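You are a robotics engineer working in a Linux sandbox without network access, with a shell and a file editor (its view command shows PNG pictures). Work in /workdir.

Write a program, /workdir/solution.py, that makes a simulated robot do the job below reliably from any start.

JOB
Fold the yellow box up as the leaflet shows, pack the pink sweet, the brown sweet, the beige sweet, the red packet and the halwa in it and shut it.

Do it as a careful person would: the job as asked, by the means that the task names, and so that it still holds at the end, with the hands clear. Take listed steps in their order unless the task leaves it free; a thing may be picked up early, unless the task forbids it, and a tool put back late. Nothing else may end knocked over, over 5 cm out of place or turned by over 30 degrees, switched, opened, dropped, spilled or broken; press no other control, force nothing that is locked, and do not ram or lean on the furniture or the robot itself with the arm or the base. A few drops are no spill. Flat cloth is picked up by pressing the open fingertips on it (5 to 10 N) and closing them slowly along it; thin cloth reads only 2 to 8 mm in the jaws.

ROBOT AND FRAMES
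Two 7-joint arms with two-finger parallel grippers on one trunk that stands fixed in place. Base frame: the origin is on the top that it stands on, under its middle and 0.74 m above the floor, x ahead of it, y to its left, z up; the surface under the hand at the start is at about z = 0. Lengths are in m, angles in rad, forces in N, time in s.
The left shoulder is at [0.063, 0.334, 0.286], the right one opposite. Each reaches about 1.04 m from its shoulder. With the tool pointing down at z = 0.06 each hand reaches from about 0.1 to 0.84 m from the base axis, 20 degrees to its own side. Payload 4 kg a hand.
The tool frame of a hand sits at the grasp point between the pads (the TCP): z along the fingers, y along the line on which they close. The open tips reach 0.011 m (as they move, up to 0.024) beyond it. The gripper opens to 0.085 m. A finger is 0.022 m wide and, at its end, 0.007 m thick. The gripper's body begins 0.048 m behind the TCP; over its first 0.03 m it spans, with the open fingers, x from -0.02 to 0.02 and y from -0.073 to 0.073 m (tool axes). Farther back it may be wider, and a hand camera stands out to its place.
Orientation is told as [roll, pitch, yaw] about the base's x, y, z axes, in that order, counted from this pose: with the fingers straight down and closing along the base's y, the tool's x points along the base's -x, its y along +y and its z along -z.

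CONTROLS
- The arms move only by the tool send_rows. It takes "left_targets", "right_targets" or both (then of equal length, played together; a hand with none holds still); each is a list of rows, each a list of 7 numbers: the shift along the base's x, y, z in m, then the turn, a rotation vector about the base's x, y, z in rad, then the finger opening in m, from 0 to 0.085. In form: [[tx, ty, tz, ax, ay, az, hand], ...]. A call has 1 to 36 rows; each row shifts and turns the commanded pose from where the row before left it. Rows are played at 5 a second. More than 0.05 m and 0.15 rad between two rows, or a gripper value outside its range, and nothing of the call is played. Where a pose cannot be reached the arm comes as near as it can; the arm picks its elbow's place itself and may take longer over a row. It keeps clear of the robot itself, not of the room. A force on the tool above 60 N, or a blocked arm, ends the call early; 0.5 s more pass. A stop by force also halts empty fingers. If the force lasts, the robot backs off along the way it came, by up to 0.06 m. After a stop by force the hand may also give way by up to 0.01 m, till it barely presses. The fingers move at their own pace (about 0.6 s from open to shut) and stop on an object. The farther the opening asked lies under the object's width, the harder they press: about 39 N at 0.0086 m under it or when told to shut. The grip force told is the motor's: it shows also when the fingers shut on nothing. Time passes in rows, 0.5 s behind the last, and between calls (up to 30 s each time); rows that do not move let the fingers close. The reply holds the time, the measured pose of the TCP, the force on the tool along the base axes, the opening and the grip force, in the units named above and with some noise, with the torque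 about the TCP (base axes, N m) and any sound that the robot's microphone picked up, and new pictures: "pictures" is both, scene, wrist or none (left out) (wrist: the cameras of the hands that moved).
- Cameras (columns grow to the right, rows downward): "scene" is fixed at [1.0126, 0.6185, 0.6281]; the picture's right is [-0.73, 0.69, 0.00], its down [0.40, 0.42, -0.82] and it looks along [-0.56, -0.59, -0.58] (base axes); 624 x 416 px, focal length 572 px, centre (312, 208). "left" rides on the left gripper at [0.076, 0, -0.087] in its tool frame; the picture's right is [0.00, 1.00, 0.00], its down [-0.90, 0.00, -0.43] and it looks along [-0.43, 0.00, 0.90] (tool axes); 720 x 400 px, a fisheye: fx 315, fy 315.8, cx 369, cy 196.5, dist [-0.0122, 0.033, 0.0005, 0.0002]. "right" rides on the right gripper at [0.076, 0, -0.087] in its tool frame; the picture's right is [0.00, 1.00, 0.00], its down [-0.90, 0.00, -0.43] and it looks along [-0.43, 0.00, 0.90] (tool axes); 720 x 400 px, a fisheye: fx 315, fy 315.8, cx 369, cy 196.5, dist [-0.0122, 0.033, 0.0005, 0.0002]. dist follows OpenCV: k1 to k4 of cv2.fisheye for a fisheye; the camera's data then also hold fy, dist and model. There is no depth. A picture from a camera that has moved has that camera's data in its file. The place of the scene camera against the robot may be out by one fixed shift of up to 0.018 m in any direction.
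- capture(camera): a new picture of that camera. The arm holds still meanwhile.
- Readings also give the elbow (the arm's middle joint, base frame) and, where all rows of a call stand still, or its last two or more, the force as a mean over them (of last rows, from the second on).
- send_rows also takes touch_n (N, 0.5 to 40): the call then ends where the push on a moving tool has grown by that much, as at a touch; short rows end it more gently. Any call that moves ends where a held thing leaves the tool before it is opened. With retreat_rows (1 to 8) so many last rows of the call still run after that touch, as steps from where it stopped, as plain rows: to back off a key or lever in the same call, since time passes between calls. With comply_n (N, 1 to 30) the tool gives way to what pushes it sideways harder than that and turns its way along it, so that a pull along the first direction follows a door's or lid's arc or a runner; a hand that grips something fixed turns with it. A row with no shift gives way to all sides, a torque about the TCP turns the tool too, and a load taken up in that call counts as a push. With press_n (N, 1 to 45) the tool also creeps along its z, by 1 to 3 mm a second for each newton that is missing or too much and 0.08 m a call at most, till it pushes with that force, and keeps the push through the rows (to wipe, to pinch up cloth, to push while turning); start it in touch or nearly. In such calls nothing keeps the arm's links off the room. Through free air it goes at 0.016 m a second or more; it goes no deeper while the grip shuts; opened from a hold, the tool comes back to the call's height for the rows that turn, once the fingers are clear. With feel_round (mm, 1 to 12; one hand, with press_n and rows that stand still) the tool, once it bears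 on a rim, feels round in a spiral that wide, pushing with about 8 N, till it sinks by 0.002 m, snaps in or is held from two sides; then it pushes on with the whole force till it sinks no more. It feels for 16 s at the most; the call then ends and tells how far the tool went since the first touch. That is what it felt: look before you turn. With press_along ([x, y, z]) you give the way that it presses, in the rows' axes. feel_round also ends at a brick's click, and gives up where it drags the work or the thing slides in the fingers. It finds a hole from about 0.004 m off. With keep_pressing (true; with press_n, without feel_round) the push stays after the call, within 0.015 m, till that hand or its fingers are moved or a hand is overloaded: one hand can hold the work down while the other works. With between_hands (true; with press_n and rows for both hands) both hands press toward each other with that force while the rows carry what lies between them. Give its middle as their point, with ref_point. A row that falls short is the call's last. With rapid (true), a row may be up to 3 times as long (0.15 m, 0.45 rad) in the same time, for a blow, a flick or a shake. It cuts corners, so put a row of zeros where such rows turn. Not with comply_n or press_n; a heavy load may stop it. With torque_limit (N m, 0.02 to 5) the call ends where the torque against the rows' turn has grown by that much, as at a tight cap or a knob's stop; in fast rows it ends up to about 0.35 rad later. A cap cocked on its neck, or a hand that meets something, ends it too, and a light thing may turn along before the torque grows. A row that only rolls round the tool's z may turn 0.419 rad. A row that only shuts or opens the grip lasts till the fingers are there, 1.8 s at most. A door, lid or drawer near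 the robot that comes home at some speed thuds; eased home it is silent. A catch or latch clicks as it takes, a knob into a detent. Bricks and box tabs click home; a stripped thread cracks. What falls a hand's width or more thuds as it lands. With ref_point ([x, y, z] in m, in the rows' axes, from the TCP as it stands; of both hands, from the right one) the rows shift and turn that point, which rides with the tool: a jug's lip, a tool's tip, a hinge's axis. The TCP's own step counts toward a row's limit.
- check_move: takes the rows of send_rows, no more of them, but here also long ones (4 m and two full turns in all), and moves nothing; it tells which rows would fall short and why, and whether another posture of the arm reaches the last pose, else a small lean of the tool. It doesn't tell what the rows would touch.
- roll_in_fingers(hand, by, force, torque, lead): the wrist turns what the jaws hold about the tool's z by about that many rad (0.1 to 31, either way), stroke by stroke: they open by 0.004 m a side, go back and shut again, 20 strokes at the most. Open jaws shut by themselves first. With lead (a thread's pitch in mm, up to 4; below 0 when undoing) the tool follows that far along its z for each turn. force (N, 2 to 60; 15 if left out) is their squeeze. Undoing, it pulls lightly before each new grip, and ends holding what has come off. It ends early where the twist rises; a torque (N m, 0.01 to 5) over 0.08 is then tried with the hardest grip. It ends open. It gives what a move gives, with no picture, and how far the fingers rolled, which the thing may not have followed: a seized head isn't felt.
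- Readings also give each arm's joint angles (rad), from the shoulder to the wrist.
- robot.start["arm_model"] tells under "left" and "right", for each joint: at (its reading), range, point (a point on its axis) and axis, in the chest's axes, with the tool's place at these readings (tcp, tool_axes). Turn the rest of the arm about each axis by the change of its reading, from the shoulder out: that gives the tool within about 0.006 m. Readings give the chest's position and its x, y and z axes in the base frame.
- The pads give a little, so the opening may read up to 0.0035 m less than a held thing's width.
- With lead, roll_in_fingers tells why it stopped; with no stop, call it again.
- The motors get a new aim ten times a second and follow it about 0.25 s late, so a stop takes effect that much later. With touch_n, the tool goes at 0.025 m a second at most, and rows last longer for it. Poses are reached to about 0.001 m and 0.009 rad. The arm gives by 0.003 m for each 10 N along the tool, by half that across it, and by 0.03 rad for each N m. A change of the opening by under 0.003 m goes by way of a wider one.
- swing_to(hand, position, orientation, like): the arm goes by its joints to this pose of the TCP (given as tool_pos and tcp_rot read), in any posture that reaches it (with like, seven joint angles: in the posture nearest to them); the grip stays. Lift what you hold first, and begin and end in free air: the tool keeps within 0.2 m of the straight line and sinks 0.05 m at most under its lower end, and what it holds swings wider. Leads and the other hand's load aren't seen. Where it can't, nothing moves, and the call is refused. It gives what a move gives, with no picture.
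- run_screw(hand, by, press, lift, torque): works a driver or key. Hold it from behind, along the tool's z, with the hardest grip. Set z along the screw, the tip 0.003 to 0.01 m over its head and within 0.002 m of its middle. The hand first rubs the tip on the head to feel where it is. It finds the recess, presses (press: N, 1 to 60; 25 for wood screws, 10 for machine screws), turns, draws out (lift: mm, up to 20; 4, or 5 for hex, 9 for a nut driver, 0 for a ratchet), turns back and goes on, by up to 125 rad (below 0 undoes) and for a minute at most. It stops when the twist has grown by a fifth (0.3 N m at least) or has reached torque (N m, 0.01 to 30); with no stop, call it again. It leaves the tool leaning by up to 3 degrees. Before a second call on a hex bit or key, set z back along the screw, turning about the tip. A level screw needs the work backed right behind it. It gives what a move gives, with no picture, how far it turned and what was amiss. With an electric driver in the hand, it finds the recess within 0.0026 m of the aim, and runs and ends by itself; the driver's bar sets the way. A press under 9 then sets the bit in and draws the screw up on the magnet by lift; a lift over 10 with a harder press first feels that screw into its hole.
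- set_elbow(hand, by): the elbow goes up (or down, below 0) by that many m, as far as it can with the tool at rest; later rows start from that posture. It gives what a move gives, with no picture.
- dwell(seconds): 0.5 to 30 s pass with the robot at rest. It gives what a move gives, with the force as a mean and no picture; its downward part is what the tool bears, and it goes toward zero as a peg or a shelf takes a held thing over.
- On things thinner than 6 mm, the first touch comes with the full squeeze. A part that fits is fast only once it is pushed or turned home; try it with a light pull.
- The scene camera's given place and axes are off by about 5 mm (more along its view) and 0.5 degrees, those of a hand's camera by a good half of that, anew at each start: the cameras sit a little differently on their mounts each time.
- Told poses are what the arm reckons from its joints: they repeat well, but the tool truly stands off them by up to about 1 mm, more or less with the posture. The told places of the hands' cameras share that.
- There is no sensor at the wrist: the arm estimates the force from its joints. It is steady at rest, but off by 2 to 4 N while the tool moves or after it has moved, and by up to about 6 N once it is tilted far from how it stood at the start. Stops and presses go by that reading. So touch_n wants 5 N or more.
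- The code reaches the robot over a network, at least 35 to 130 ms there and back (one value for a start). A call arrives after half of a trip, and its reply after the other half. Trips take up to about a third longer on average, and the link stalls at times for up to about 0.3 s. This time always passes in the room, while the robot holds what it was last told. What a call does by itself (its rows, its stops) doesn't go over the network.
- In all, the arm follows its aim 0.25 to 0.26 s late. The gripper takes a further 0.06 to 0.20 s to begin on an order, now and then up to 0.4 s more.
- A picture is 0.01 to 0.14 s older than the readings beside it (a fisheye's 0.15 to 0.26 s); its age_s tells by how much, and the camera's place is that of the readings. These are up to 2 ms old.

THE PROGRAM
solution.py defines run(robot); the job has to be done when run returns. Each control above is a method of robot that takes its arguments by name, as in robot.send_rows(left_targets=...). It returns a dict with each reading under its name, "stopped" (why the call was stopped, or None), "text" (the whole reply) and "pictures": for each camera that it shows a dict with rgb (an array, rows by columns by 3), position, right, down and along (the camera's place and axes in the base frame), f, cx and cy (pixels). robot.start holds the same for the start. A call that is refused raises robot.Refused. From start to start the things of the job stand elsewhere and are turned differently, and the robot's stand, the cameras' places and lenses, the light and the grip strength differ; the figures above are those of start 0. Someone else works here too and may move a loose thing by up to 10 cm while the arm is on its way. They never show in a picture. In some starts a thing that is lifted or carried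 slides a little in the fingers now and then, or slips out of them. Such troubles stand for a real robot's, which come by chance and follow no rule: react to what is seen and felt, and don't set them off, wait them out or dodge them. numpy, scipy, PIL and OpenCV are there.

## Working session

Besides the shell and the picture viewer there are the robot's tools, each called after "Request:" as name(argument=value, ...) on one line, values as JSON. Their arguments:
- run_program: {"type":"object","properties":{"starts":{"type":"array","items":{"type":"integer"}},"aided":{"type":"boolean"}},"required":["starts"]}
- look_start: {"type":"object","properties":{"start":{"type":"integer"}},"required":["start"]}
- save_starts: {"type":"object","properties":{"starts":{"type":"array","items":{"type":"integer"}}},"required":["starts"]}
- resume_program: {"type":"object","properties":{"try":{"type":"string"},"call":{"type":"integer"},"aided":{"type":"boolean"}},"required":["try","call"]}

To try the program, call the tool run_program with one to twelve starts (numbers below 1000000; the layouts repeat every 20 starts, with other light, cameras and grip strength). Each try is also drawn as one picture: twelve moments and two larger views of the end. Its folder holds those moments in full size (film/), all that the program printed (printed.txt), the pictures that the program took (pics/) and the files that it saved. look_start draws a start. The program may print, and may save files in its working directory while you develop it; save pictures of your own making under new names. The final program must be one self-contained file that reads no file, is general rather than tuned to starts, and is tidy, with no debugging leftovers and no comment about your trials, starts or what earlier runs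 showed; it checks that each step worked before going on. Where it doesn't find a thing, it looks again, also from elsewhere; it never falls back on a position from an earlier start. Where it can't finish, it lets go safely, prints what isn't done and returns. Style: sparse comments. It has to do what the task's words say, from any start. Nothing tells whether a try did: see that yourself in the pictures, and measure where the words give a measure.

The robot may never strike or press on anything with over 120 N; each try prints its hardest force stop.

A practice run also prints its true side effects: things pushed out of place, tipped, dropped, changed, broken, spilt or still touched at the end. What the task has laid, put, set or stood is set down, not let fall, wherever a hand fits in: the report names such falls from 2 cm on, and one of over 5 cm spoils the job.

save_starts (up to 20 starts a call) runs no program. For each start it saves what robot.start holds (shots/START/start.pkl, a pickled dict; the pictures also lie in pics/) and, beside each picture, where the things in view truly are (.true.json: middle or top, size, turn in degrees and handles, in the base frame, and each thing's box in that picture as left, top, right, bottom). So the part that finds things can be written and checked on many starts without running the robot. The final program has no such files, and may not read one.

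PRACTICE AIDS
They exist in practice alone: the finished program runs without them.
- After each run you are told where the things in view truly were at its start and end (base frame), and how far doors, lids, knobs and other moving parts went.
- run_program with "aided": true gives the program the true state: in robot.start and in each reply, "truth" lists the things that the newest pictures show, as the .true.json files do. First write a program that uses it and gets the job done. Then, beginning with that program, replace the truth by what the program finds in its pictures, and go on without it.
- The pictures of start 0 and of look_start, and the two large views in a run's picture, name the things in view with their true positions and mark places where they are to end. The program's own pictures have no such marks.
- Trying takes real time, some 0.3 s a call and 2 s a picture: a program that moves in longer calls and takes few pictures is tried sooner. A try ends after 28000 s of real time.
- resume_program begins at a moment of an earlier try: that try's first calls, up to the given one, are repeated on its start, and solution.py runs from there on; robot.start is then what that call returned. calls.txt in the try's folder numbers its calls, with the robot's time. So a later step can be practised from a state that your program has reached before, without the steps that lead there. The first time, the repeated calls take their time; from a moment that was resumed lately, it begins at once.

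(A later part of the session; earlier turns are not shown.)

View /workdir/v/pk136.png

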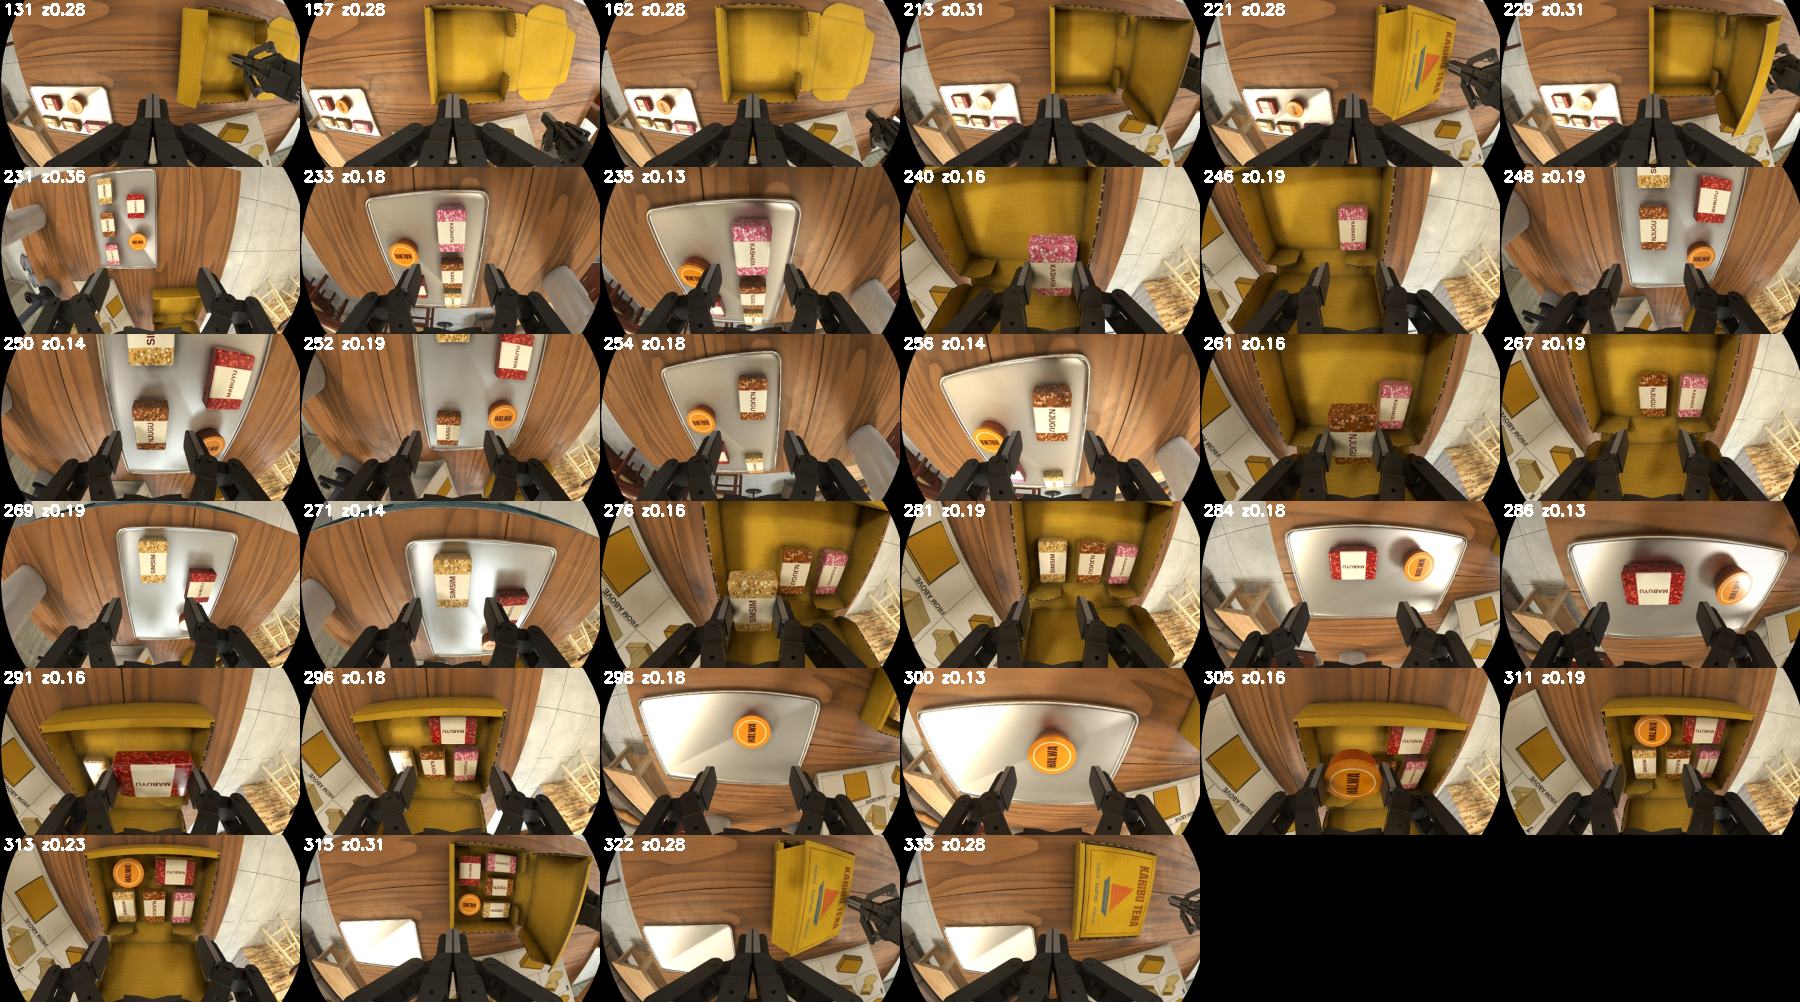

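View /workdir/v/pk135.png

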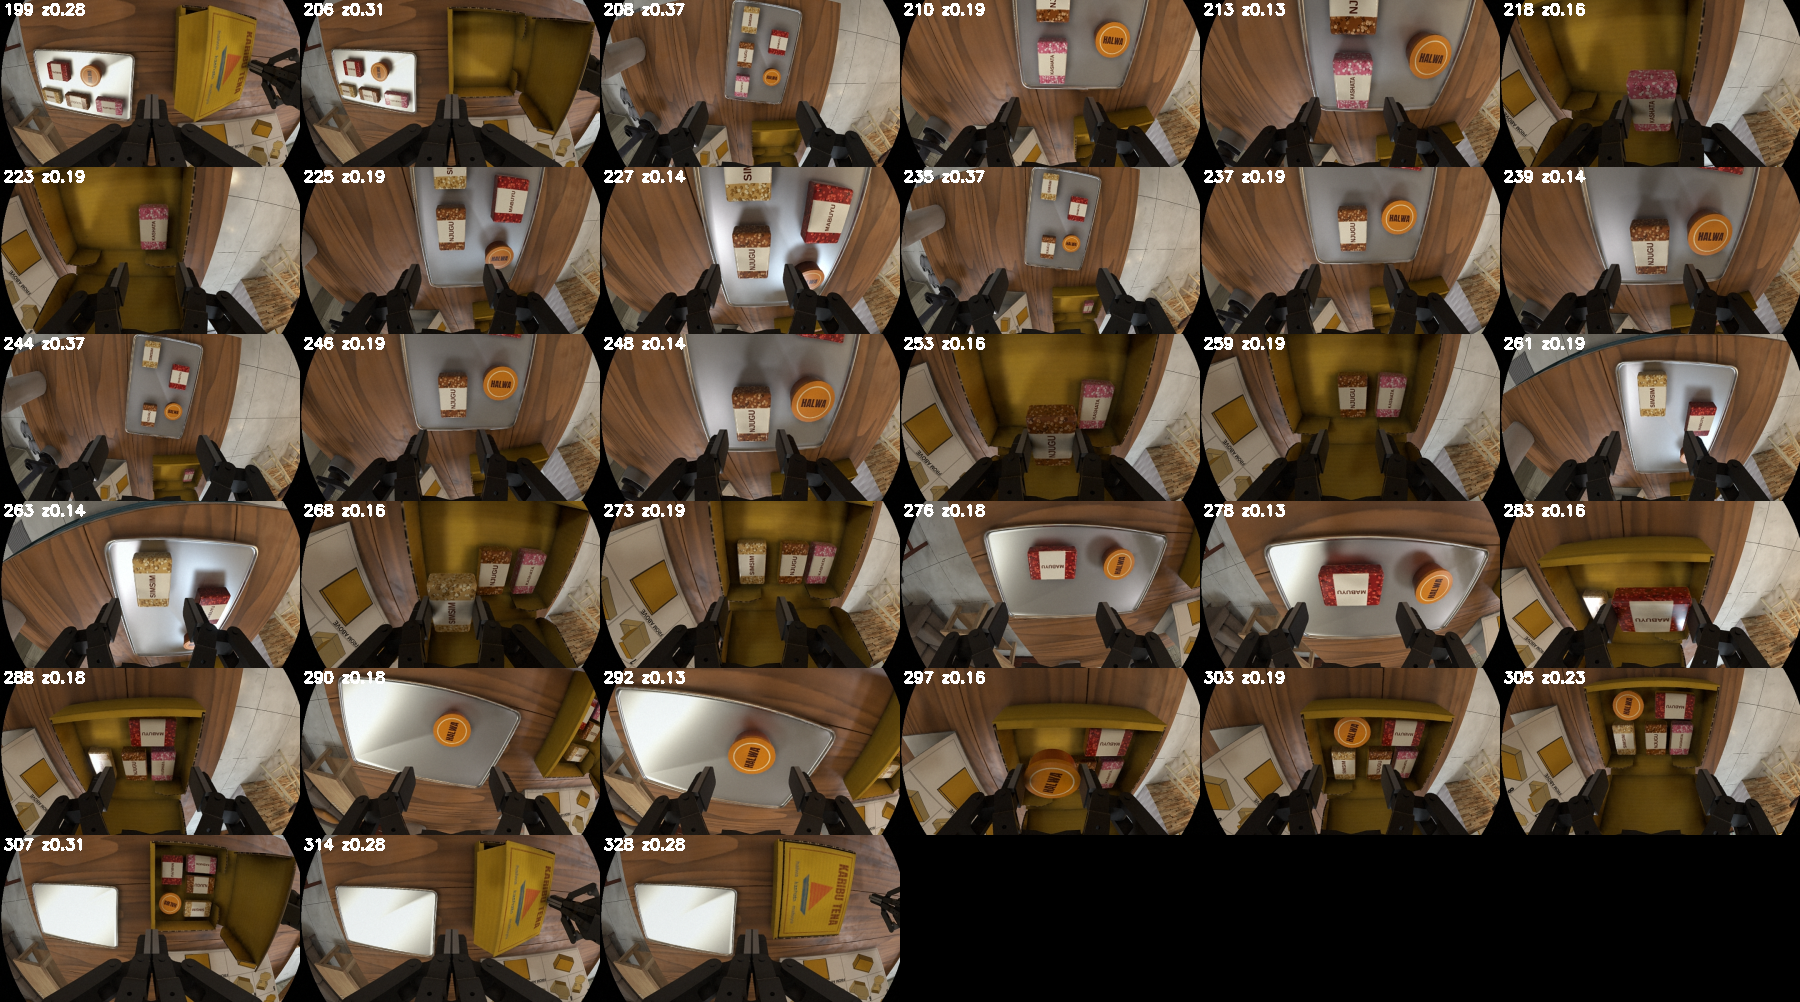

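Request:
run_program(starts=[120,121,122,123,124,125,126,127,128,129])

```text
start 120: the program ran to its end; ended at 644 s after 271 calls; force stops 0; side effects: none; picture: runs/052_start120/film.png
truly, at the start (base frame, m): yellow box middle [0.544, -0.019, 0.002], turned -167.0 degrees; sweet middle [0.582, 0.283, 0.014], turned -177.0 degrees; yellow box inside top [0.544, -0.021, 0.003], turned -167.0 degrees; sweet middle [0.487, 0.277, 0.014], turned -177.0 degrees; sweet middle [0.392, 0.272, 0.013], turned -177.0 degrees; red packet middle [0.436, 0.356, 0.014], turned -177.0 degrees; halwa middle [0.535, 0.362, 0.015], turned 93.0 degrees; sweet box leaflet middle [0.224, -0.055, 0.133], turned 93.0 degrees; yellow box right front ear middle [0.403, 0.059, 0.002], turned to -0.0 degrees (shut 90.0, open 0.0); yellow box right side middle [0.426, -0.046, 0.002], turned to 0.0 degrees (shut 90.0, open 0.0); sweet tray middle [0.488, 0.319, 0.005], turned 93.0 degrees; yellow box front wall middle [0.521, 0.084, 0.002], turned to -0.0 degrees (shut 90.0, open 0.0); yellow box wall top middle [0.515, 0.111, 0.002], turned to -0.0 degrees (shut 90.0, open 0.0); yellow box right back ear middle [0.45, -0.148, 0.002], turned to 0.0 degrees (shut 90.0, open 0.0); yellow box inner wall middle [0.509, 0.137, 0.002], turned to 0.0 degrees (shut 90.0, open 0.0); yellow box back wall middle [0.567, -0.122, 0.002], turned to -0.0 degrees (shut 90.0, open 0.0)
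truly, at the end (base frame, m): yellow box inside top [0.575, -0.047, 0.003], turned -180.0 degrees; yellow box wall top middle [0.575, 0.033, 0.05], turned to 83.6 degrees (shut 90.0, open 0.0); yellow box front wall middle [0.575, 0.037, 0.026], turned to 89.5 degrees (shut 90.0, open 0.0); yellow box inner wall middle [0.575, 0.03, 0.027], turned to 96.8 degrees (shut 90.0, open 0.0); yellow box lid flap middle [0.575, 0.027, 0.026], turned to 87.1 degrees (shut 90.0, open 0.0); yellow box lid middle [0.575, -0.05, 0.048], turned to 91.7 degrees (shut 90.0, open 0.0); yellow box back wall middle [0.575, -0.127, 0.026], turned to 89.8 degrees (shut 90.0, open 0.0); yellow box left back ear middle [0.645, -0.123, 0.026], turned to 89.6 degrees (shut 90.0, open 0.0); yellow box right side middle [0.478, -0.045, 0.026], turned to 89.3 degrees (shut 90.0, open 0.0); yellow box left lid wing middle [0.665, -0.047, 0.029], turned to 96.3 degrees (shut 90.0, open 0.0); yellow box left side middle [0.672, -0.044, 0.026], turned to 89.3 degrees (shut 90.0, open 0.0); sweet tray middle [0.488, 0.319, 0.005], turned 93.0 degrees; sweet box leaflet middle [0.224, -0.055, 0.133], turned 93.0 degrees
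truly, parts that move: yellow box right front ear turns from 90 (shut) to 0 (open) degrees: -0 at the start, -63.2 to 149.4 on the way, 89.6 at the end; yellow box right side turns from 90 (shut) to 0 (open) degrees: 0 at the start, 0 to 156.1 on the way, 89.3 at the end; yellow box front wall turns from 90 (shut) to 0 (open) degrees: -0 at the start, -0.3 to 90.6 on the way, 89.5 at the end; yellow box wall top turns from 90 (shut) to 0 (open) degrees: -0 at the start, -0 to 91.1 on the way, 83.6 at the end; yellow box right back ear turns from 90 (shut) to 0 (open) degrees: 0 at the start, -63.1 to 141.5 on the way, 89.6 at the end; yellow box inner wall turns from 90 (shut) to 0 (open) degrees: 0 at the start, -0.5 to 145.5 on the way, 96.8 at the end; yellow box back wall turns from 90 (shut) to 0 (open) degrees: -0 at the start, -0.1 to 90.5 on the way, 89.8 at the end; yellow box right lid wing turns from 90 (shut) to 0 (open) degrees: 0 at the start, 0 to 162.3 on the way, 95.5 at the end
The box is folded, packed and shut.

start 121: the program ran to its end; ended at 695 s after 291 calls; force stops 0; side effects: none; picture: runs/052_start121/film.png
truly, at the start (base frame, m): yellow box middle [0.553, -0.084, 0.002], turned -152.0 degrees; sweet middle [0.465, 0.377, 0.014], turned 179.0 degrees; yellow box inside top [0.554, -0.086, 0.003], turned -152.0 degrees; sweet middle [0.37, 0.378, 0.014], turned 179.0 degrees; sweet middle [0.275, 0.38, 0.013], turned 179.0 degrees; red packet middle [0.324, 0.461, 0.014], turned 179.0 degrees; halwa middle [0.424, 0.459, 0.015], turned 89.0 degrees; sweet box leaflet middle [0.265, -0.082, 0.133], turned 97.0 degrees; sweet tray middle [0.373, 0.42, 0.005], turned 89.0 degrees; yellow box right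 front ear middle [0.396, -0.046, 0.002], turned to -0.0 degrees (shut 90.0, open 0.0); yellow box inner wall middle [0.479, 0.057, 0.002], turned to -0.0 degrees (shut 90.0, open 0.0); yellow box wall top middle [0.491, 0.033, 0.002], turned to -0.0 degrees (shut 90.0, open 0.0); yellow box front wall middle [0.504, 0.009, 0.002], turned to -0.0 degrees (shut 90.0, open 0.0); yellow box right side middle [0.446, -0.141, 0.002], turned to 0.0 degrees (shut 90.0, open 0.0); yellow box left front ear middle [0.61, 0.067, 0.002], turned to -0.0 degrees (shut 90.0, open 0.0); yellow box right back ear middle [0.496, -0.234, 0.002], turned to 0.0 degrees (shut 90.0, open 0.0)
truly, at the end (base frame, m): yellow box inside top [0.577, -0.043, 0.003], turned 180.0 degrees; yellow box wall top middle [0.577, 0.037, 0.05], turned to 85.2 degrees (shut 90.0, open 0.0); yellow box front wall middle [0.577, 0.041, 0.026], turned to 89.4 degrees (shut 90.0, open 0.0); yellow box inner wall middle [0.577, 0.034, 0.027], turned to 93.9 degrees (shut 90.0, open 0.0); yellow box lid flap middle [0.577, 0.029, 0.025], turned to 85.5 degrees (shut 90.0, open 0.0); yellow box lid middle [0.577, -0.048, 0.047], turned to 94.2 degrees (shut 90.0, open 0.0); yellow box back wall middle [0.577, -0.124, 0.026], turned to 87.5 degrees (shut 90.0, open 0.0); yellow box right side middle [0.48, -0.041, 0.026], turned to 89.5 degrees (shut 90.0, open 0.0); yellow box left lid wing middle [0.667, -0.046, 0.029], turned to 97.5 degrees (shut 90.0, open 0.0); yellow box left side middle [0.674, -0.041, 0.026], turned to 89.5 degrees (shut 90.0, open 0.0); sweet box leaflet middle [0.265, -0.082, 0.133], turned 97.0 degrees; sweet tray middle [0.373, 0.42, 0.005], turned 89.0 degrees
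truly, parts that move: yellow box right front ear turns from 90 (shut) to 0 (open) degrees: -0 at the start, -68.4 to 144.1 on the way, 89.6 at the end; yellow box inner wall turns from 90 (shut) to 0 (open) degrees: -0 at the start, -0.7 to 143.6 on the way, 93.9 at the end; yellow box wall top turns from 90 (shut) to 0 (open) degrees: -0 at the start, -0 to 91.6 on the way, 85.2 at the end; yellow box front wall turns from 90 (shut) to 0 (open) degrees: -0 at the start, -0.3 to 90.7 on the way, 89.4 at the end; yellow box right side turns from 90 (shut) to 0 (open) degrees: 0 at the start, 0 to 157.7 on the way, 89.5 at the end; yellow box left front ear turns from 90 (shut) to 0 (open) degrees: -0 at the start, -69.6 to 148.5 on the way, 89.6 at the end; yellow box right back ear turns from 90 (shut) to 0 (open) degrees: 0 at the start, -68.4 to 141.5 on the way, 89.5 at the end; yellow box back wall turns from 90 (shut) to 0 (open) degrees: -0 at the start, -0.5 to 90.5 on the way, 87.5 at the end
The box is folded, packed and shut.

start 122: the program ran to its end; ended at 711 s after 305 calls; force stops 0; side effects: none; picture: runs/052_start122/film.png
truly, at the start (base frame, m): yellow box middle [0.575, 0.099, 0.002], turned -36.0 degrees; sweet middle [0.558, 0.49, 0.014], turned 180.0 degrees; yellow box inside top [0.576, 0.101, 0.003], turned -36.0 degrees; sweet middle [0.463, 0.49, 0.014], turned 180.0 degrees; sweet middle [0.368, 0.49, 0.013], turned 180.0 degrees; red packet middle [0.416, 0.572, 0.014], turned 180.0 degrees; halwa middle [0.516, 0.572, 0.015], turned 90.0 degrees; sweet box leaflet middle [0.268, 0.014, 0.133], turned 75.0 degrees; sweet tray middle [0.466, 0.532, 0.005], turned 90.0 degrees; yellow box left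 front ear middle [0.414, 0.084, 0.002], turned to -0.0 degrees (shut 90.0, open 0.0); yellow box inner wall middle [0.48, -0.03, 0.002], turned to -0.0 degrees (shut 90.0, open 0.0); yellow box wall top middle [0.496, -0.008, 0.002], turned to -0.0 degrees (shut 90.0, open 0.0); yellow box front wall middle [0.512, 0.014, 0.002], turned to -0.0 degrees (shut 90.0, open 0.0); yellow box left side middle [0.477, 0.171, 0.002], turned to 0.0 degrees (shut 90.0, open 0.0); yellow box right front ear middle [0.608, -0.058, 0.002], turned to -0.0 degrees (shut 90.0, open 0.0); yellow box left back ear middle [0.54, 0.256, 0.002], turned to 0.0 degrees (shut 90.0, open 0.0)
truly, at the end (base frame, m): yellow box middle [0.575, -0.047, 0.002], turned -179.0 degrees; yellow box inside top [0.575, -0.049, 0.003], turned -179.0 degrees; yellow box wall top middle [0.574, 0.032, 0.05], turned to 84.5 degrees (shut 90.0, open 0.0); yellow box front wall middle [0.574, 0.035, 0.026], turned to 89.4 degrees (shut 90.0, open 0.0); yellow box inner wall middle [0.574, 0.028, 0.027], turned to 94.7 degrees (shut 90.0, open 0.0); yellow box lid flap middle [0.574, 0.024, 0.026], turned to 87.1 degrees (shut 90.0, open 0.0); yellow box lid middle [0.575, -0.053, 0.047], turned to 92.8 degrees (shut 90.0, open 0.0); yellow box back wall middle [0.576, -0.129, 0.026], turned to 88.7 degrees (shut 90.0, open 0.0); yellow box left back ear middle [0.646, -0.124, 0.026], turned to 89.5 degrees (shut 90.0, open 0.0); yellow box right side middle [0.479, -0.048, 0.026], turned to 89.4 degrees (shut 90.0, open 0.0); yellow box left lid wing middle [0.665, -0.049, 0.029], turned to 98.0 degrees (shut 90.0, open 0.0); yellow box left side middle [0.672, -0.046, 0.026], turned to 89.4 degrees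 (shut 90.0, open 0.0); sweet box leaflet middle [0.268, 0.014, 0.133], turned 75.0 degrees
truly, parts that move: yellow box left front ear turns from 90 (shut) to 0 (open) degrees: -0 at the start, -68.2 to 144.7 on the way, 89.6 at the end; yellow box inner wall turns from 90 (shut) to 0 (open) degrees: -0 at the start, -0.4 to 142.9 on the way, 94.7 at the end; yellow box wall top turns from 90 (shut) to 0 (open) degrees: -0 at the start, -0 to 91.9 on the way, 84.5 at the end; yellow box front wall turns from 90 (shut) to 0 (open) degrees: -0 at the start, -0.3 to 91.3 on the way, 89.4 at the end; yellow box left side turns from 90 (shut) to 0 (open) degrees: 0 at the start, 0 to 157.7 on the way, 89.4 at the end; yellow box right front ear turns from 90 (shut) to 0 (open) degrees: -0 at the start, -56.7 to 144.1 on the way, 89.6 at the end; yellow box left back ear turns from 90 (shut) to 0 (open) degrees: 0 at the start, -68.2 to 142.7 on the way, 89.5 at the end; yellow box right side turns from 90 (shut) to 0 (open) degrees: 0 at the start, 0 to 154.2 on the way, 89.4 at the end
The box is folded, packed and shut.

start 123: the program ran to its end; ended at 632 s after 270 calls; force stops 0; side effects: none; picture: runs/052_start123/film.png
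truly, at the start (base frame, m): yellow box middle [0.54, -0.046, 0.002], turned 171.0 degrees; sweet middle [0.517, 0.307, 0.014], turned 154.0 degrees; yellow box inside top [0.54, -0.047, 0.003], turned 171.0 degrees; sweet middle [0.432, 0.348, 0.014], turned 154.0 degrees; sweet middle [0.347, 0.39, 0.013], turned 154.0 degrees; red packet middle [0.426, 0.443, 0.014], turned 154.0 degrees; halwa middle [0.516, 0.399, 0.015], turned 64.0 degrees; sweet tray middle [0.453, 0.385, 0.005], turned 64.0 degrees; sweet box leaflet middle [0.196, -0.007, 0.133], turned 89.0 degrees; yellow box right side middle [0.421, -0.026, 0.002], turned to 0.0 degrees (shut 90.0, open 0.0); yellow box right front ear middle [0.439, 0.08, 0.002], turned to -0.0 degrees (shut 90.0, open 0.0); yellow box right back ear middle [0.404, -0.13, 0.002], turned to 0.0 degrees (shut 90.0, open 0.0); yellow box front wall middle [0.558, 0.059, 0.002], turned to -0.0 degrees (shut 90.0, open 0.0); yellow box back wall middle [0.523, -0.15, 0.002], turned to -0.0 degrees (shut 90.0, open 0.0); yellow box wall top middle [0.562, 0.086, 0.002], turned to -0.0 degrees (shut 90.0, open 0.0); yellow box inner wall middle [0.567, 0.112, 0.002], turned to -0.0 degrees (shut 90.0, open 0.0)
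truly, at the end (base frame, m): yellow box inside top [0.572, -0.041, 0.003], turned -179.0 degrees; yellow box wall top middle [0.571, 0.039, 0.05], turned to 84.6 degrees (shut 90.0, open 0.0); yellow box front wall middle [0.571, 0.043, 0.026], turned to 89.4 degrees (shut 90.0, open 0.0); yellow box lid flap middle [0.571, 0.032, 0.028], turned to 87.6 degrees (shut 90.0, open 0.0); yellow box inner wall middle [0.571, 0.036, 0.027], turned to 94.5 degrees (shut 90.0, open 0.0); yellow box lid middle [0.572, -0.045, 0.048], turned to 92.3 degrees (shut 90.0, open 0.0); yellow box back wall middle [0.574, -0.121, 0.026], turned to 88.5 degrees (shut 90.0, open 0.0); yellow box left back ear middle [0.644, -0.116, 0.026], turned to 89.5 degrees (shut 90.0, open 0.0); yellow box right side middle [0.476, -0.041, 0.026], turned to 89.3 degrees (shut 90.0, open 0.0); yellow box left lid wing middle [0.662, -0.041, 0.03], turned to 98.0 degrees (shut 90.0, open 0.0); yellow box left side middle [0.669, -0.037, 0.026], turned to 89.3 degrees (shut 90.0, open 0.0); sweet tray middle [0.453, 0.385, 0.005], turned 64.0 degrees; sweet box leaflet middle [0.196, -0.007, 0.133], turned 89.0 degrees
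truly, parts that move: yellow box right side turns from 90 (shut) to 0 (open) degrees: 0 at the start, 0 to 155.9 on the way, 89.3 at the end; yellow box right front ear turns from 90 (shut) to 0 (open) degrees: -0 at the start, -62.6 to 144.2 on the way, 89.6 at the end; yellow box right back ear turns from 90 (shut) to 0 (open) degrees: 0 at the start, -62.5 to 143.1 on the way, 89.5 at the end; yellow box front wall turns from 90 (shut) to 0 (open) degrees: -0 at the start, -0.3 to 91.4 on the way, 89.4 at the end; yellow box back wall turns from 90 (shut) to 0 (open) degrees: -0 at the start, -1.2 to 90.5 on the way, 88.5 at the end; yellow box wall top turns from 90 (shut) to 0 (open) degrees: -0 at the start, -0 to 90.9 on the way, 84.6 at the end; yellow box inner wall turns from 90 (shut) to 0 (open) degrees: -0 at the start, -0.3 to 145.5 on the way, 94.5 at the end; yellow box lid turns from 90 (shut) to 0 (open) degrees: 0 at the start, -0.2 to 92.3 on the way, 92.3 at the end
The box is folded, packed and shut.

start 124: the program ran to its end; ended at 638 s after 266 calls; force stops 0; side effects: none; picture: runs/052_start124/film.png
truly, at the start (base frame, m): yellow box middle [0.536, -0.065, 0.002], turned -170.0 degrees; sweet middle [0.61, 0.363, 0.014], turned -126.0 degrees; yellow box inside top [0.536, -0.067, 0.003], turned -170.0 degrees; sweet middle [0.554, 0.286, 0.014], turned -126.0 degrees; sweet middle [0.499, 0.209, 0.013], turned -126.0 degrees; red packet middle [0.46, 0.296, 0.014], turned -126.0 degrees; halwa middle [0.519, 0.377, 0.015], turned 144.0 degrees; yellow box right side middle [0.417, -0.087, 0.002], turned to 0.0 degrees (shut 90.0, open 0.0); yellow box right front ear middle [0.398, 0.019, 0.002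], turned to -0.0 degrees (shut 90.0, open 0.0); yellow box front wall middle [0.517, 0.039, 0.002], turned to -0.0 degrees (shut 90.0, open 0.0); yellow box wall top middle [0.512, 0.066, 0.002], turned to -0.0 degrees (shut 90.0, open 0.0); yellow box right back ear middle [0.437, -0.19, 0.002], turned to 0.0 degrees (shut 90.0, open 0.0); sweet box leaflet middle [0.217, -0.054, 0.133], turned 86.0 degrees; yellow box back wall middle [0.555, -0.169, 0.002], turned to -0.0 degrees (shut 90.0, open 0.0); yellow box inner wall middle [0.507, 0.092, 0.002], turned to 0.0 degrees (shut 90.0, open 0.0); sweet tray middle [0.522, 0.313, 0.005], turned 144.0 degrees
truly, at the end (base frame, m): yellow box inside top [0.578, -0.046, 0.003], turned -180.0 degrees; yellow box wall top middle [0.578, 0.035, 0.05], turned to 84.2 degrees (shut 90.0, open 0.0); yellow box front wall middle [0.578, 0.038, 0.026], turned to 89.4 degrees (shut 90.0, open 0.0); yellow box inner wall middle [0.578, 0.031, 0.027], turned to 95.0 degrees (shut 90.0, open 0.0); yellow box lid flap middle [0.578, 0.027, 0.026], turned to 88.7 degrees (shut 90.0, open 0.0); yellow box lid middle [0.578, -0.049, 0.048], turned to 91.5 degrees (shut 90.0, open 0.0); yellow box back wall middle [0.578, -0.126, 0.026], turned to 89.9 degrees (shut 90.0, open 0.0); yellow box left back ear middle [0.648, -0.122, 0.026], turned to 89.6 degrees (shut 90.0, open 0.0); yellow box right side middle [0.481, -0.044, 0.026], turned to 89.3 degrees (shut 90.0, open 0.0); yellow box left lid wing middle [0.667, -0.046, 0.029], turned to 99.3 degrees (shut 90.0, open 0.0); yellow box left side middle [0.675, -0.044, 0.026], turned to 89.3 degrees (shut 90.0, open 0.0); sweet tray middle [0.522, 0.313, 0.005], turned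 144.0 degrees; sweet box leaflet middle [0.217, -0.054, 0.133], turned 86.0 degrees
truly, parts that move: yellow box right side turns from 90 (shut) to 0 (open) degrees: 0 at the start, 0 to 157.9 on the way, 89.3 at the end; yellow box right front ear turns from 90 (shut) to 0 (open) degrees: -0 at the start, -69.2 to 143.8 on the way, 89.6 at the end; yellow box front wall turns from 90 (shut) to 0 (open) degrees: -0 at the start, -0.3 to 91 on the way, 89.4 at the end; yellow box wall top turns from 90 (shut) to 0 (open) degrees: -0 at the start, -0 to 91.1 on the way, 84.2 at the end; yellow box right back ear turns from 90 (shut) to 0 (open) degrees: 0 at the start, -69.1 to 146.3 on the way, 89.6 at the end; yellow box back wall turns from 90 (shut) to 0 (open) degrees: -0 at the start, -0.4 to 90.6 on the way, 89.9 at the end; yellow box inner wall turns from 90 (shut) to 0 (open) degrees: 0 at the start, -0.6 to 143.9 on the way, 95 at the end; yellow box lid turns from 90 (shut) to 0 (open) degrees: 0 at the start, -0.2 to 91.5 on the way, 91.5 at the end
The box is folded, packed and shut.

start 125: the program ran to its end; ended at 661 s after 279 calls; force stops 0; side effects: none; picture: runs/052_start125/film.png
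truly, at the start (base frame, m): yellow box middle [0.546, -0.129, 0.002], turned 171.0 degrees; sweet middle [0.453, 0.347, 0.014], turned -25.0 degrees; yellow box inside top [0.545, -0.13, 0.003], turned 171.0 degrees; sweet middle [0.539, 0.307, 0.014], turned -25.0 degrees; sweet middle [0.626, 0.268, 0.013], turned -25.0 degrees; red packet middle [0.548, 0.213, 0.014], turned -25.0 degrees; halwa middle [0.457, 0.255, 0.015], turned -115.0 degrees; yellow box front wall middle [0.563, -0.024, 0.002], turned to -0.0 degrees (shut 90.0, open 0.0); yellow box wall top middle [0.567, 0.003, 0.002], turned to -0.0 degrees (shut 90.0, open 0.0); yellow box right side middle [0.427, -0.109, 0.002], turned to 0.0 degrees (shut 90.0, open 0.0); yellow box inner wall middle [0.571, 0.029, 0.002], turned to 0.0 degrees (shut 90.0, open 0.0); yellow box right front ear middle [0.444, -0.003, 0.002], turned to -0.0 degrees (shut 90.0, open 0.0); yellow box left side middle [0.665, -0.148, 0.002], turned to 0.0 degrees (shut 90.0, open 0.0); yellow box back wall middle [0.529, -0.233, 0.002], turned to -0.0 degrees (shut 90.0, open 0.0); sweet box leaflet middle [0.285, -0.135, 0.133], turned 87.0 degrees; yellow box left front ear middle [0.682, -0.042, 0.002], turned to -0.0 degrees (shut 90.0, open 0.0)
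truly, at the end (base frame, m): yellow box inside top [0.574, -0.051, 0.003], turned -180.0 degrees; yellow box wall top middle [0.574, 0.029, 0.05], turned to 84.4 degrees (shut 90.0, open 0.0); yellow box front wall middle [0.574, 0.033, 0.026], turned to 89.4 degrees (shut 90.0, open 0.0); yellow box inner wall middle [0.574, 0.026, 0.027], turned to 94.8 degrees (shut 90.0, open 0.0); yellow box lid flap middle [0.574, 0.022, 0.027], turned to 88.8 degrees (shut 90.0, open 0.0); yellow box lid middle [0.574, -0.054, 0.048], turned to 91.4 degrees (shut 90.0, open 0.0); yellow box back wall middle [0.574, -0.131, 0.026], turned to 89.8 degrees (shut 90.0, open 0.0); yellow box left back ear middle [0.644, -0.127, 0.026], turned to 89.6 degrees (shut 90.0, open 0.0); yellow box right side middle [0.477, -0.05, 0.026], turned to 89.3 degrees (shut 90.0, open 0.0); yellow box left lid wing middle [0.663, -0.051, 0.03], turned to 99.5 degrees (shut 90.0, open 0.0); yellow box left side middle [0.671, -0.049, 0.026], turned to 89.3 degrees (shut 90.0, open 0.0); sweet tray middle [0.519, 0.27, 0.005], turned -115.0 degrees; sweet box leaflet middle [0.285, -0.135, 0.133], turned 87.0 degrees
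truly, parts that move: yellow box front wall turns from 90 (shut) to 0 (open) degrees: -0 at the start, -0.3 to 90.6 on the way, 89.4 at the end; yellow box wall top turns from 90 (shut) to 0 (open) degrees: -0 at the start, -0 to 91 on the way, 84.4 at the end; yellow box right side turns from 90 (shut) to 0 (open) degrees: 0 at the start, 0 to 155.6 on the way, 89.3 at the end; yellow box inner wall turns from 90 (shut) to 0 (open) degrees: 0 at the start, -0.5 to 144.6 on the way, 94.8 at the end; yellow box right front ear turns from 90 (shut) to 0 (open) degrees: -0 at the start, -61.7 to 144.9 on the way, 89.6 at the end; yellow box left side turns from 90 (shut) to 0 (open) degrees: 0 at the start, 0 to 156.6 on the way, 89.3 at the end; yellow box back wall turns from 90 (shut) to 0 (open) degrees: -0 at the start, -0.2 to 90.5 on the way, 89.8 at the end; yellow box left front ear turns from 90 (shut) to 0 (open) degrees: -0 at the start, -64.2 to 145.3 on the way, 89.6 at the end
The box is folded, packed and shut.

start 126: the program ran to its end; ended at 627 s after 266 calls; force stops 0; side effects: none; picture: runs/052_start126/film.png
truly, at the start (base frame, m): yellow box middle [0.54, -0.089, 0.002], turned -170.0 degrees; sweet middle [0.55, 0.163, 0.014], turned 104.0 degrees; yellow box inside top [0.54, -0.091, 0.003], turned -170.0 degrees; sweet middle [0.527, 0.255, 0.014], turned 104.0 degrees; sweet middle [0.503, 0.347, 0.013], turned 104.0 degrees; red packet middle [0.594, 0.321, 0.014], turned 104.0 degrees; halwa middle [0.619, 0.225, 0.015], turned 14.0 degrees; sweet box leaflet middle [0.235, -0.19, 0.133], turned 92.0 degrees; sweet tray middle [0.568, 0.263, 0.005], turned 14.0 degrees; yellow box right side middle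 [0.421, -0.11, 0.002], turned to 0.0 degrees (shut 90.0, open 0.0); yellow box right front ear middle [0.403, -0.004, 0.002], turned to -0.0 degrees (shut 90.0, open 0.0); yellow box right back ear middle [0.439, -0.213, 0.002], turned to 0.0 degrees (shut 90.0, open 0.0); yellow box front wall middle [0.522, 0.015, 0.002], turned to -0.0 degrees (shut 90.0, open 0.0); yellow box wall top middle [0.518, 0.042, 0.002], turned to -0.0 degrees (shut 90.0, open 0.0); yellow box back wall middle [0.558, -0.194, 0.002], turned to -0.0 degrees (shut 90.0, open 0.0); yellow box inner wall middle [0.513, 0.068, 0.002], turned to -0.0 degrees (shut 90.0, open 0.0)
truly, at the end (base frame, m): yellow box inside top [0.576, -0.047, 0.003], turned -180.0 degrees; yellow box wall top middle [0.575, 0.033, 0.05], turned to 83.0 degrees (shut 90.0, open 0.0); yellow box front wall middle [0.575, 0.037, 0.026], turned to 89.4 degrees (shut 90.0, open 0.0); yellow box lid flap middle [0.575, 0.025, 0.028], turned to 87.1 degrees (shut 90.0, open 0.0); yellow box inner wall middle [0.575, 0.029, 0.027], turned to 96.2 degrees (shut 90.0, open 0.0); yellow box lid middle [0.576, -0.052, 0.049], turned to 92.6 degrees (shut 90.0, open 0.0); yellow box back wall middle [0.577, -0.128, 0.026], turned to 88.1 degrees (shut 90.0, open 0.0); yellow box left back ear middle [0.646, -0.123, 0.026], turned to 89.4 degrees (shut 90.0, open 0.0); yellow box right side middle [0.479, -0.046, 0.026], turned to 89.3 degrees (shut 90.0, open 0.0); yellow box left lid wing middle [0.666, -0.048, 0.03], turned to 96.8 degrees (shut 90.0, open 0.0); yellow box left side middle [0.673, -0.044, 0.026], turned to 89.3 degrees (shut 90.0, open 0.0); sweet tray middle [0.568, 0.263, 0.005], turned 14.0 degrees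; sweet box leaflet middle [0.235, -0.19, 0.133], turned 92.0 degrees
truly, parts that move: yellow box right side turns from 90 (shut) to 0 (open) degrees: 0 at the start, 0 to 154.5 on the way, 89.3 at the end; yellow box right front ear turns from 90 (shut) to 0 (open) degrees: -0 at the start, -58 to 147.5 on the way, 89.6 at the end; yellow box right back ear turns from 90 (shut) to 0 (open) degrees: 0 at the start, -57.9 to 145.3 on the way, 89.4 at the end; yellow box front wall turns from 90 (shut) to 0 (open) degrees: -0 at the start, -0.3 to 91.1 on the way, 89.4 at the end; yellow box wall top turns from 90 (shut) to 0 (open) degrees: -0 at the start, -0 to 90.9 on the way, 83 at the end; yellow box back wall turns from 90 (shut) to 0 (open) degrees: -0 at the start, -0.2 to 90.5 on the way, 88.1 at the end; yellow box inner wall turns from 90 (shut) to 0 (open) degrees: -0 at the start, -0.4 to 147.3 on the way, 96.2 at the end; yellow box lid turns from 90 (shut) to 0 (open) degrees: 0 at the start, -0.2 to 92.6 on the way, 92.6 at the end
The box is folded, packed and shut.

start 127: the program ran to its end; ended at 629 s after 267 calls; force stops 0; side effects: none; picture: runs/052_start127/film.png
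truly, at the start (base frame, m): yellow box middle [0.607, -0.142, 0.002], turned -172.0 degrees; sweet middle [0.489, 0.341, 0.014], turned -10.0 degrees; yellow box inside top [0.607, -0.144, 0.003], turned -172.0 degrees; sweet middle [0.582, 0.325, 0.014], turned -10.0 degrees; sweet middle [0.676, 0.308, 0.013], turned -10.0 degrees; red packet middle [0.614, 0.236, 0.014], turned -10.0 degrees; halwa middle [0.516, 0.253, 0.015], turned -100.0 degrees; sweet tray middle [0.572, 0.284, 0.005], turned -100.0 degrees; sweet box leaflet middle [0.27, -0.172, 0.133], turned 101.0 degrees; yellow box right side middle [0.487, -0.158, 0.002], turned to 0.0 degrees (shut 90.0, open 0.0); yellow box right front ear middle [0.473, -0.052, 0.002], turned to -0.0 degrees (shut 90.0, open 0.0); yellow box right back ear middle [0.501, -0.262, 0.002], turned to 0.0 degrees (shut 90.0, open 0.0); yellow box front wall middle [0.593, -0.037, 0.002], turned to -0.0 degrees (shut 90.0, open 0.0); yellow box wall top middle [0.589, -0.01, 0.002], turned to -0.0 degrees (shut 90.0, open 0.0); yellow box inner wall middle [0.586, 0.016, 0.002], turned to -0.0 degrees (shut 90.0, open 0.0); yellow box back wall middle [0.621, -0.247, 0.002], turned to -0.0 degrees (shut 90.0, open 0.0)
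truly, at the end (base frame, m): yellow box inside top [0.58, -0.045, 0.003], turned -179.0 degrees; yellow box wall top middle [0.579, 0.035, 0.05], turned to 83.4 degrees (shut 90.0, open 0.0); yellow box front wall middle [0.579, 0.038, 0.026], turned to 89.4 degrees (shut 90.0, open 0.0); yellow box inner wall middle [0.579, 0.031, 0.027], turned to 96.0 degrees (shut 90.0, open 0.0); yellow box lid flap middle [0.579, 0.028, 0.026], turned to 88.5 degrees (shut 90.0, open 0.0); yellow box lid middle [0.58, -0.048, 0.048], turned to 91.5 degrees (shut 90.0, open 0.0); yellow box back wall middle [0.581, -0.125, 0.026], turned to 90.0 degrees (shut 90.0, open 0.0); yellow box left back ear middle [0.651, -0.121, 0.026], turned to 89.6 degrees (shut 90.0, open 0.0); yellow box right side middle [0.484, -0.045, 0.026], turned to 89.3 degrees (shut 90.0, open 0.0); yellow box left lid wing middle [0.669, -0.044, 0.029], turned to 99.6 degrees (shut 90.0, open 0.0); yellow box left side middle [0.677, -0.042, 0.026], turned to 89.3 degrees (shut 90.0, open 0.0); sweet tray middle [0.572, 0.284, 0.005], turned -100.0 degrees; sweet box leaflet middle [0.27, -0.172, 0.133], turned 101.0 degrees
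truly, parts that move: yellow box right side turns from 90 (shut) to 0 (open) degrees: 0 at the start, 0 to 153.4 on the way, 89.3 at the end; yellow box right front ear turns from 90 (shut) to 0 (open) degrees: -0 at the start, -54.2 to 144.5 on the way, 89.6 at the end; yellow box right back ear turns from 90 (shut) to 0 (open) degrees: 0 at the start, -54.2 to 143.6 on the way, 89.6 at the end; yellow box front wall turns from 90 (shut) to 0 (open) degrees: -0 at the start, -0.3 to 91.4 on the way, 89.4 at the end; yellow box wall top turns from 90 (shut) to 0 (open) degrees: -0 at the start, -0 to 90.7 on the way, 83.4 at the end; yellow box inner wall turns from 90 (shut) to 0 (open) degrees: -0 at the start, -0.4 to 145.3 on the way, 96 at the end; yellow box back wall turns from 90 (shut) to 0 (open) degrees: -0 at the start, -0.1 to 90.5 on the way, 90 at the end; yellow box right lid wing turns from 90 (shut) to 0 (open) degrees: 0 at the start, 0 to 165.3 on the way, 97.3 at the end
The box is folded, packed and shut.

start 128: the program ran to its end; ended at 620 s after 262 calls; force stops 0; side effects: none; picture: runs/052_start128/film.png
truly, at the start (base frame, m): yellow box middle [0.551, 0.004, 0.002], turned -151.0 degrees; sweet middle [0.476, 0.461, 0.014], turned -76.0 degrees; yellow box inside top [0.552, 0.003, 0.003], turned -151.0 degrees; sweet middle [0.498, 0.368, 0.014], turned -76.0 degrees; sweet middle [0.52, 0.276, 0.013], turned -76.0 degrees; red packet middle [0.429, 0.303, 0.014], turned -76.0 degrees; halwa middle [0.406, 0.401, 0.015], turned -166.0 degrees; sweet box leaflet middle [0.259, -0.05, 0.133], turned 97.0 degrees; yellow box right front ear middle [0.393, 0.041, 0.002], turned to -0.0 degrees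 (shut 90.0, open 0.0); yellow box right side middle [0.445, -0.054, 0.002], turned to 0.0 degrees (shut 90.0, open 0.0); yellow box front wall middle [0.5, 0.097, 0.002], turned to -0.0 degrees (shut 90.0, open 0.0); yellow box wall top middle [0.487, 0.121, 0.002], turned to -0.0 degrees (shut 90.0, open 0.0); yellow box inner wall middle [0.474, 0.144, 0.002], turned to -0.0 degrees (shut 90.0, open 0.0); yellow box right back ear middle [0.495, -0.146, 0.002], turned to 0.0 degrees (shut 90.0, open 0.0); sweet tray middle [0.456, 0.361, 0.005], turned -166.0 degrees; yellow box back wall middle [0.601, -0.089, 0.002], turned to -0.0 degrees (shut 90.0, open 0.0)
truly, at the end (base frame, m): yellow box middle [0.575, -0.045, 0.002], turned -180.0 degrees; sweet middle [0.629, -0.079, 0.013], turned -90.0 degrees; red packet middle [0.612, -0.009, 0.013], turned 0.0 degrees; halwa middle [0.406, 0.401, 0.015], turned -166.0 degrees; yellow box lid flap middle [0.576, -0.128, 0.2], turned to 56.1 degrees (shut 90.0, open 0.0); yellow box lid middle [0.576, -0.151, 0.115], turned to 44.8 degrees (shut 90.0, open 0.0); yellow box right lid wing middle [0.486, -0.133, 0.116], turned to 97.6 degrees (shut 90.0, open 0.0); yellow box left lid wing middle [0.665, -0.132, 0.116], turned to 98.7 degrees (shut 90.0, open 0.0); yellow box back wall middle [0.576, -0.142, 0.02], turned to 49.8 degrees (shut 90.0, open 0.0); yellow box left back ear middle [0.646, -0.124, 0.026], turned to 86.2 degrees (shut 90.0, open 0.0); yellow box right side middle [0.478, -0.045, 0.026], turned to 88.9 degrees (shut 90.0, open 0.0); yellow box left side middle [0.672, -0.044, 0.026], turned to 89.1 degrees (shut 90.0, open 0.0); yellow box wall top middle [0.575, 0.034, 0.05], turned to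 85.6 degrees (shut 90.0, open 0.0); yellow box inner wall middle [0.575, 0.03, 0.026], turned to 93.5 degrees (shut 90.0, open 0.0); yellow box front wall middle [0.575, 0.037, 0.026], turned to 89.4 degrees (shut 90.0, open 0.0); sweet tray middle [0.456, 0.361, 0.005], turned -166.0 degrees
truly, parts that move: yellow box right front ear turns from 90 (shut) to 0 (open) degrees: -0 at the start, -58 to 144.1 on the way, 89.6 at the end; yellow box right side turns from 90 (shut) to 0 (open) degrees: 0 at the start, 0 to 154.5 on the way, 88.9 at the end; yellow box front wall turns from 90 (shut) to 0 (open) degrees: -0 at the start, -0.3 to 91.2 on the way, 89.4 at the end; yellow box wall top turns from 90 (shut) to 0 (open) degrees: -0 at the start, -0 to 91.1 on the way, 85.6 at the end; yellow box inner wall turns from 90 (shut) to 0 (open) degrees: -0 at the start, -0.6 to 144.2 on the way, 93.5 at the end; yellow box right back ear turns from 90 (shut) to 0 (open) degrees: 0 at the start, -58 to 142.2 on the way, 86.1 at the end; yellow box back wall turns from 90 (shut) to 0 (open) degrees: -0 at the start, -0.4 to 90.5 on the way, 49.8 at the end; yellow box right lid wing turns from 90 (shut) to 0 (open) degrees: 0 at the start, 0 to 165.8 on the way, 97.6 at the end
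Stopped: the halwa is nowhere to be seen. Not done: packing, shutting the lid

start 129: the program ran to its end; ended at 679 s after 299 calls; force stops 0; side effects: none; picture: runs/052_start129/film.png
truly, at the start (base frame, m): yellow box middle [0.543, -0.017, 0.002], turned -147.0 degrees; sweet middle [0.426, 0.342, 0.014], turned 73.0 degrees; yellow box inside top [0.544, -0.018, 0.003], turned -147.0 degrees; sweet middle [0.453, 0.432, 0.014], turned 73.0 degrees; sweet middle [0.481, 0.523, 0.013], turned 73.0 degrees; red packet middle [0.546, 0.453, 0.014], turned 73.0 degrees; halwa middle [0.516, 0.358, 0.015], turned -17.0 degrees; sweet box leaflet middle [0.221, 0.001, 0.133], turned 84.0 degrees; yellow box right front ear middle [0.383, 0.006, 0.002], turned to -0.0 degrees (shut 90.0, open 0.0); yellow box right side middle [0.442, -0.083, 0.002], turned to -0.0 degrees (shut 90.0, open 0.0); yellow box front wall middle [0.485, 0.071, 0.002], turned to -0.0 degrees (shut 90.0, open 0.0); yellow box wall top middle [0.47, 0.094, 0.002], turned to -0.0 degrees (shut 90.0, open 0.0); yellow box inner wall middle [0.455, 0.117, 0.002], turned to -0.0 degrees (shut 90.0, open 0.0); yellow box right back ear middle [0.5, -0.171, 0.002], turned to 0.0 degrees (shut 90.0, open 0.0); yellow box left front ear middle [0.584, 0.139, 0.002], turned to -0.0 degrees (shut 90.0, open 0.0); yellow box back wall middle [0.601, -0.105, 0.002], turned to -0.0 degrees (shut 90.0, open 0.0)
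truly, at the end (base frame, m): yellow box inside top [0.575, -0.047, 0.003], turned -180.0 degrees; yellow box wall top middle [0.574, 0.033, 0.05], turned to 84.4 degrees (shut 90.0, open 0.0); yellow box front wall middle [0.574, 0.036, 0.026], turned to 89.4 degrees (shut 90.0, open 0.0); yellow box inner wall middle [0.574, 0.029, 0.027], turned to 94.9 degrees (shut 90.0, open 0.0); yellow box lid flap middle [0.574, 0.025, 0.027], turned to 86.9 degrees (shut 90.0, open 0.0); yellow box back wall middle [0.576, -0.128, 0.026], turned to 88.4 degrees (shut 90.0, open 0.0); yellow box lid middle [0.575, -0.052, 0.048], turned to 92.8 degrees (shut 90.0, open 0.0); yellow box left back ear middle [0.645, -0.123, 0.026], turned to 89.5 degrees (shut 90.0, open 0.0); yellow box right side middle [0.478, -0.046, 0.026], turned to 89.3 degrees (shut 90.0, open 0.0); yellow box left lid wing middle [0.664, -0.048, 0.03], turned to 98.4 degrees (shut 90.0, open 0.0); yellow box left side middle [0.672, -0.045, 0.026], turned to 89.3 degrees (shut 90.0, open 0.0); sweet box leaflet middle [0.221, 0.001, 0.133], turned 84.0 degrees; sweet tray middle [0.493, 0.417, 0.005], turned -17.0 degrees
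truly, parts that move: yellow box right front ear turns from 90 (shut) to 0 (open) degrees: -0 at the start, -68.1 to 146.1 on the way, 89.6 at the end; yellow box right side turns from 90 (shut) to 0 (open) degrees: -0 at the start, -0 to 157.6 on the way, 89.3 at the end; yellow box front wall turns from 90 (shut) to 0 (open) degrees: -0 at the start, -0.3 to 91.2 on the way, 89.4 at the end; yellow box wall top turns from 90 (shut) to 0 (open) degrees: -0 at the start, -0 to 91.3 on the way, 84.4 at the end; yellow box inner wall turns from 90 (shut) to 0 (open) degrees: -0 at the start, -0.4 to 143.2 on the way, 94.9 at the end; yellow box right back ear turns from 90 (shut) to 0 (open) degrees: 0 at the start, -68 to 143.4 on the way, 89.5 at the end; yellow box left front ear turns from 90 (shut) to 0 (open) degrees: -0 at the start, -66.4 to 143 on the way, 89.6 at the end; yellow box back wall turns from 90 (shut) to 0 (open) degrees: -0 at the start, -0.5 to 90.5 on the way, 88.4 at the end
The box is folded, packed and shut.
```

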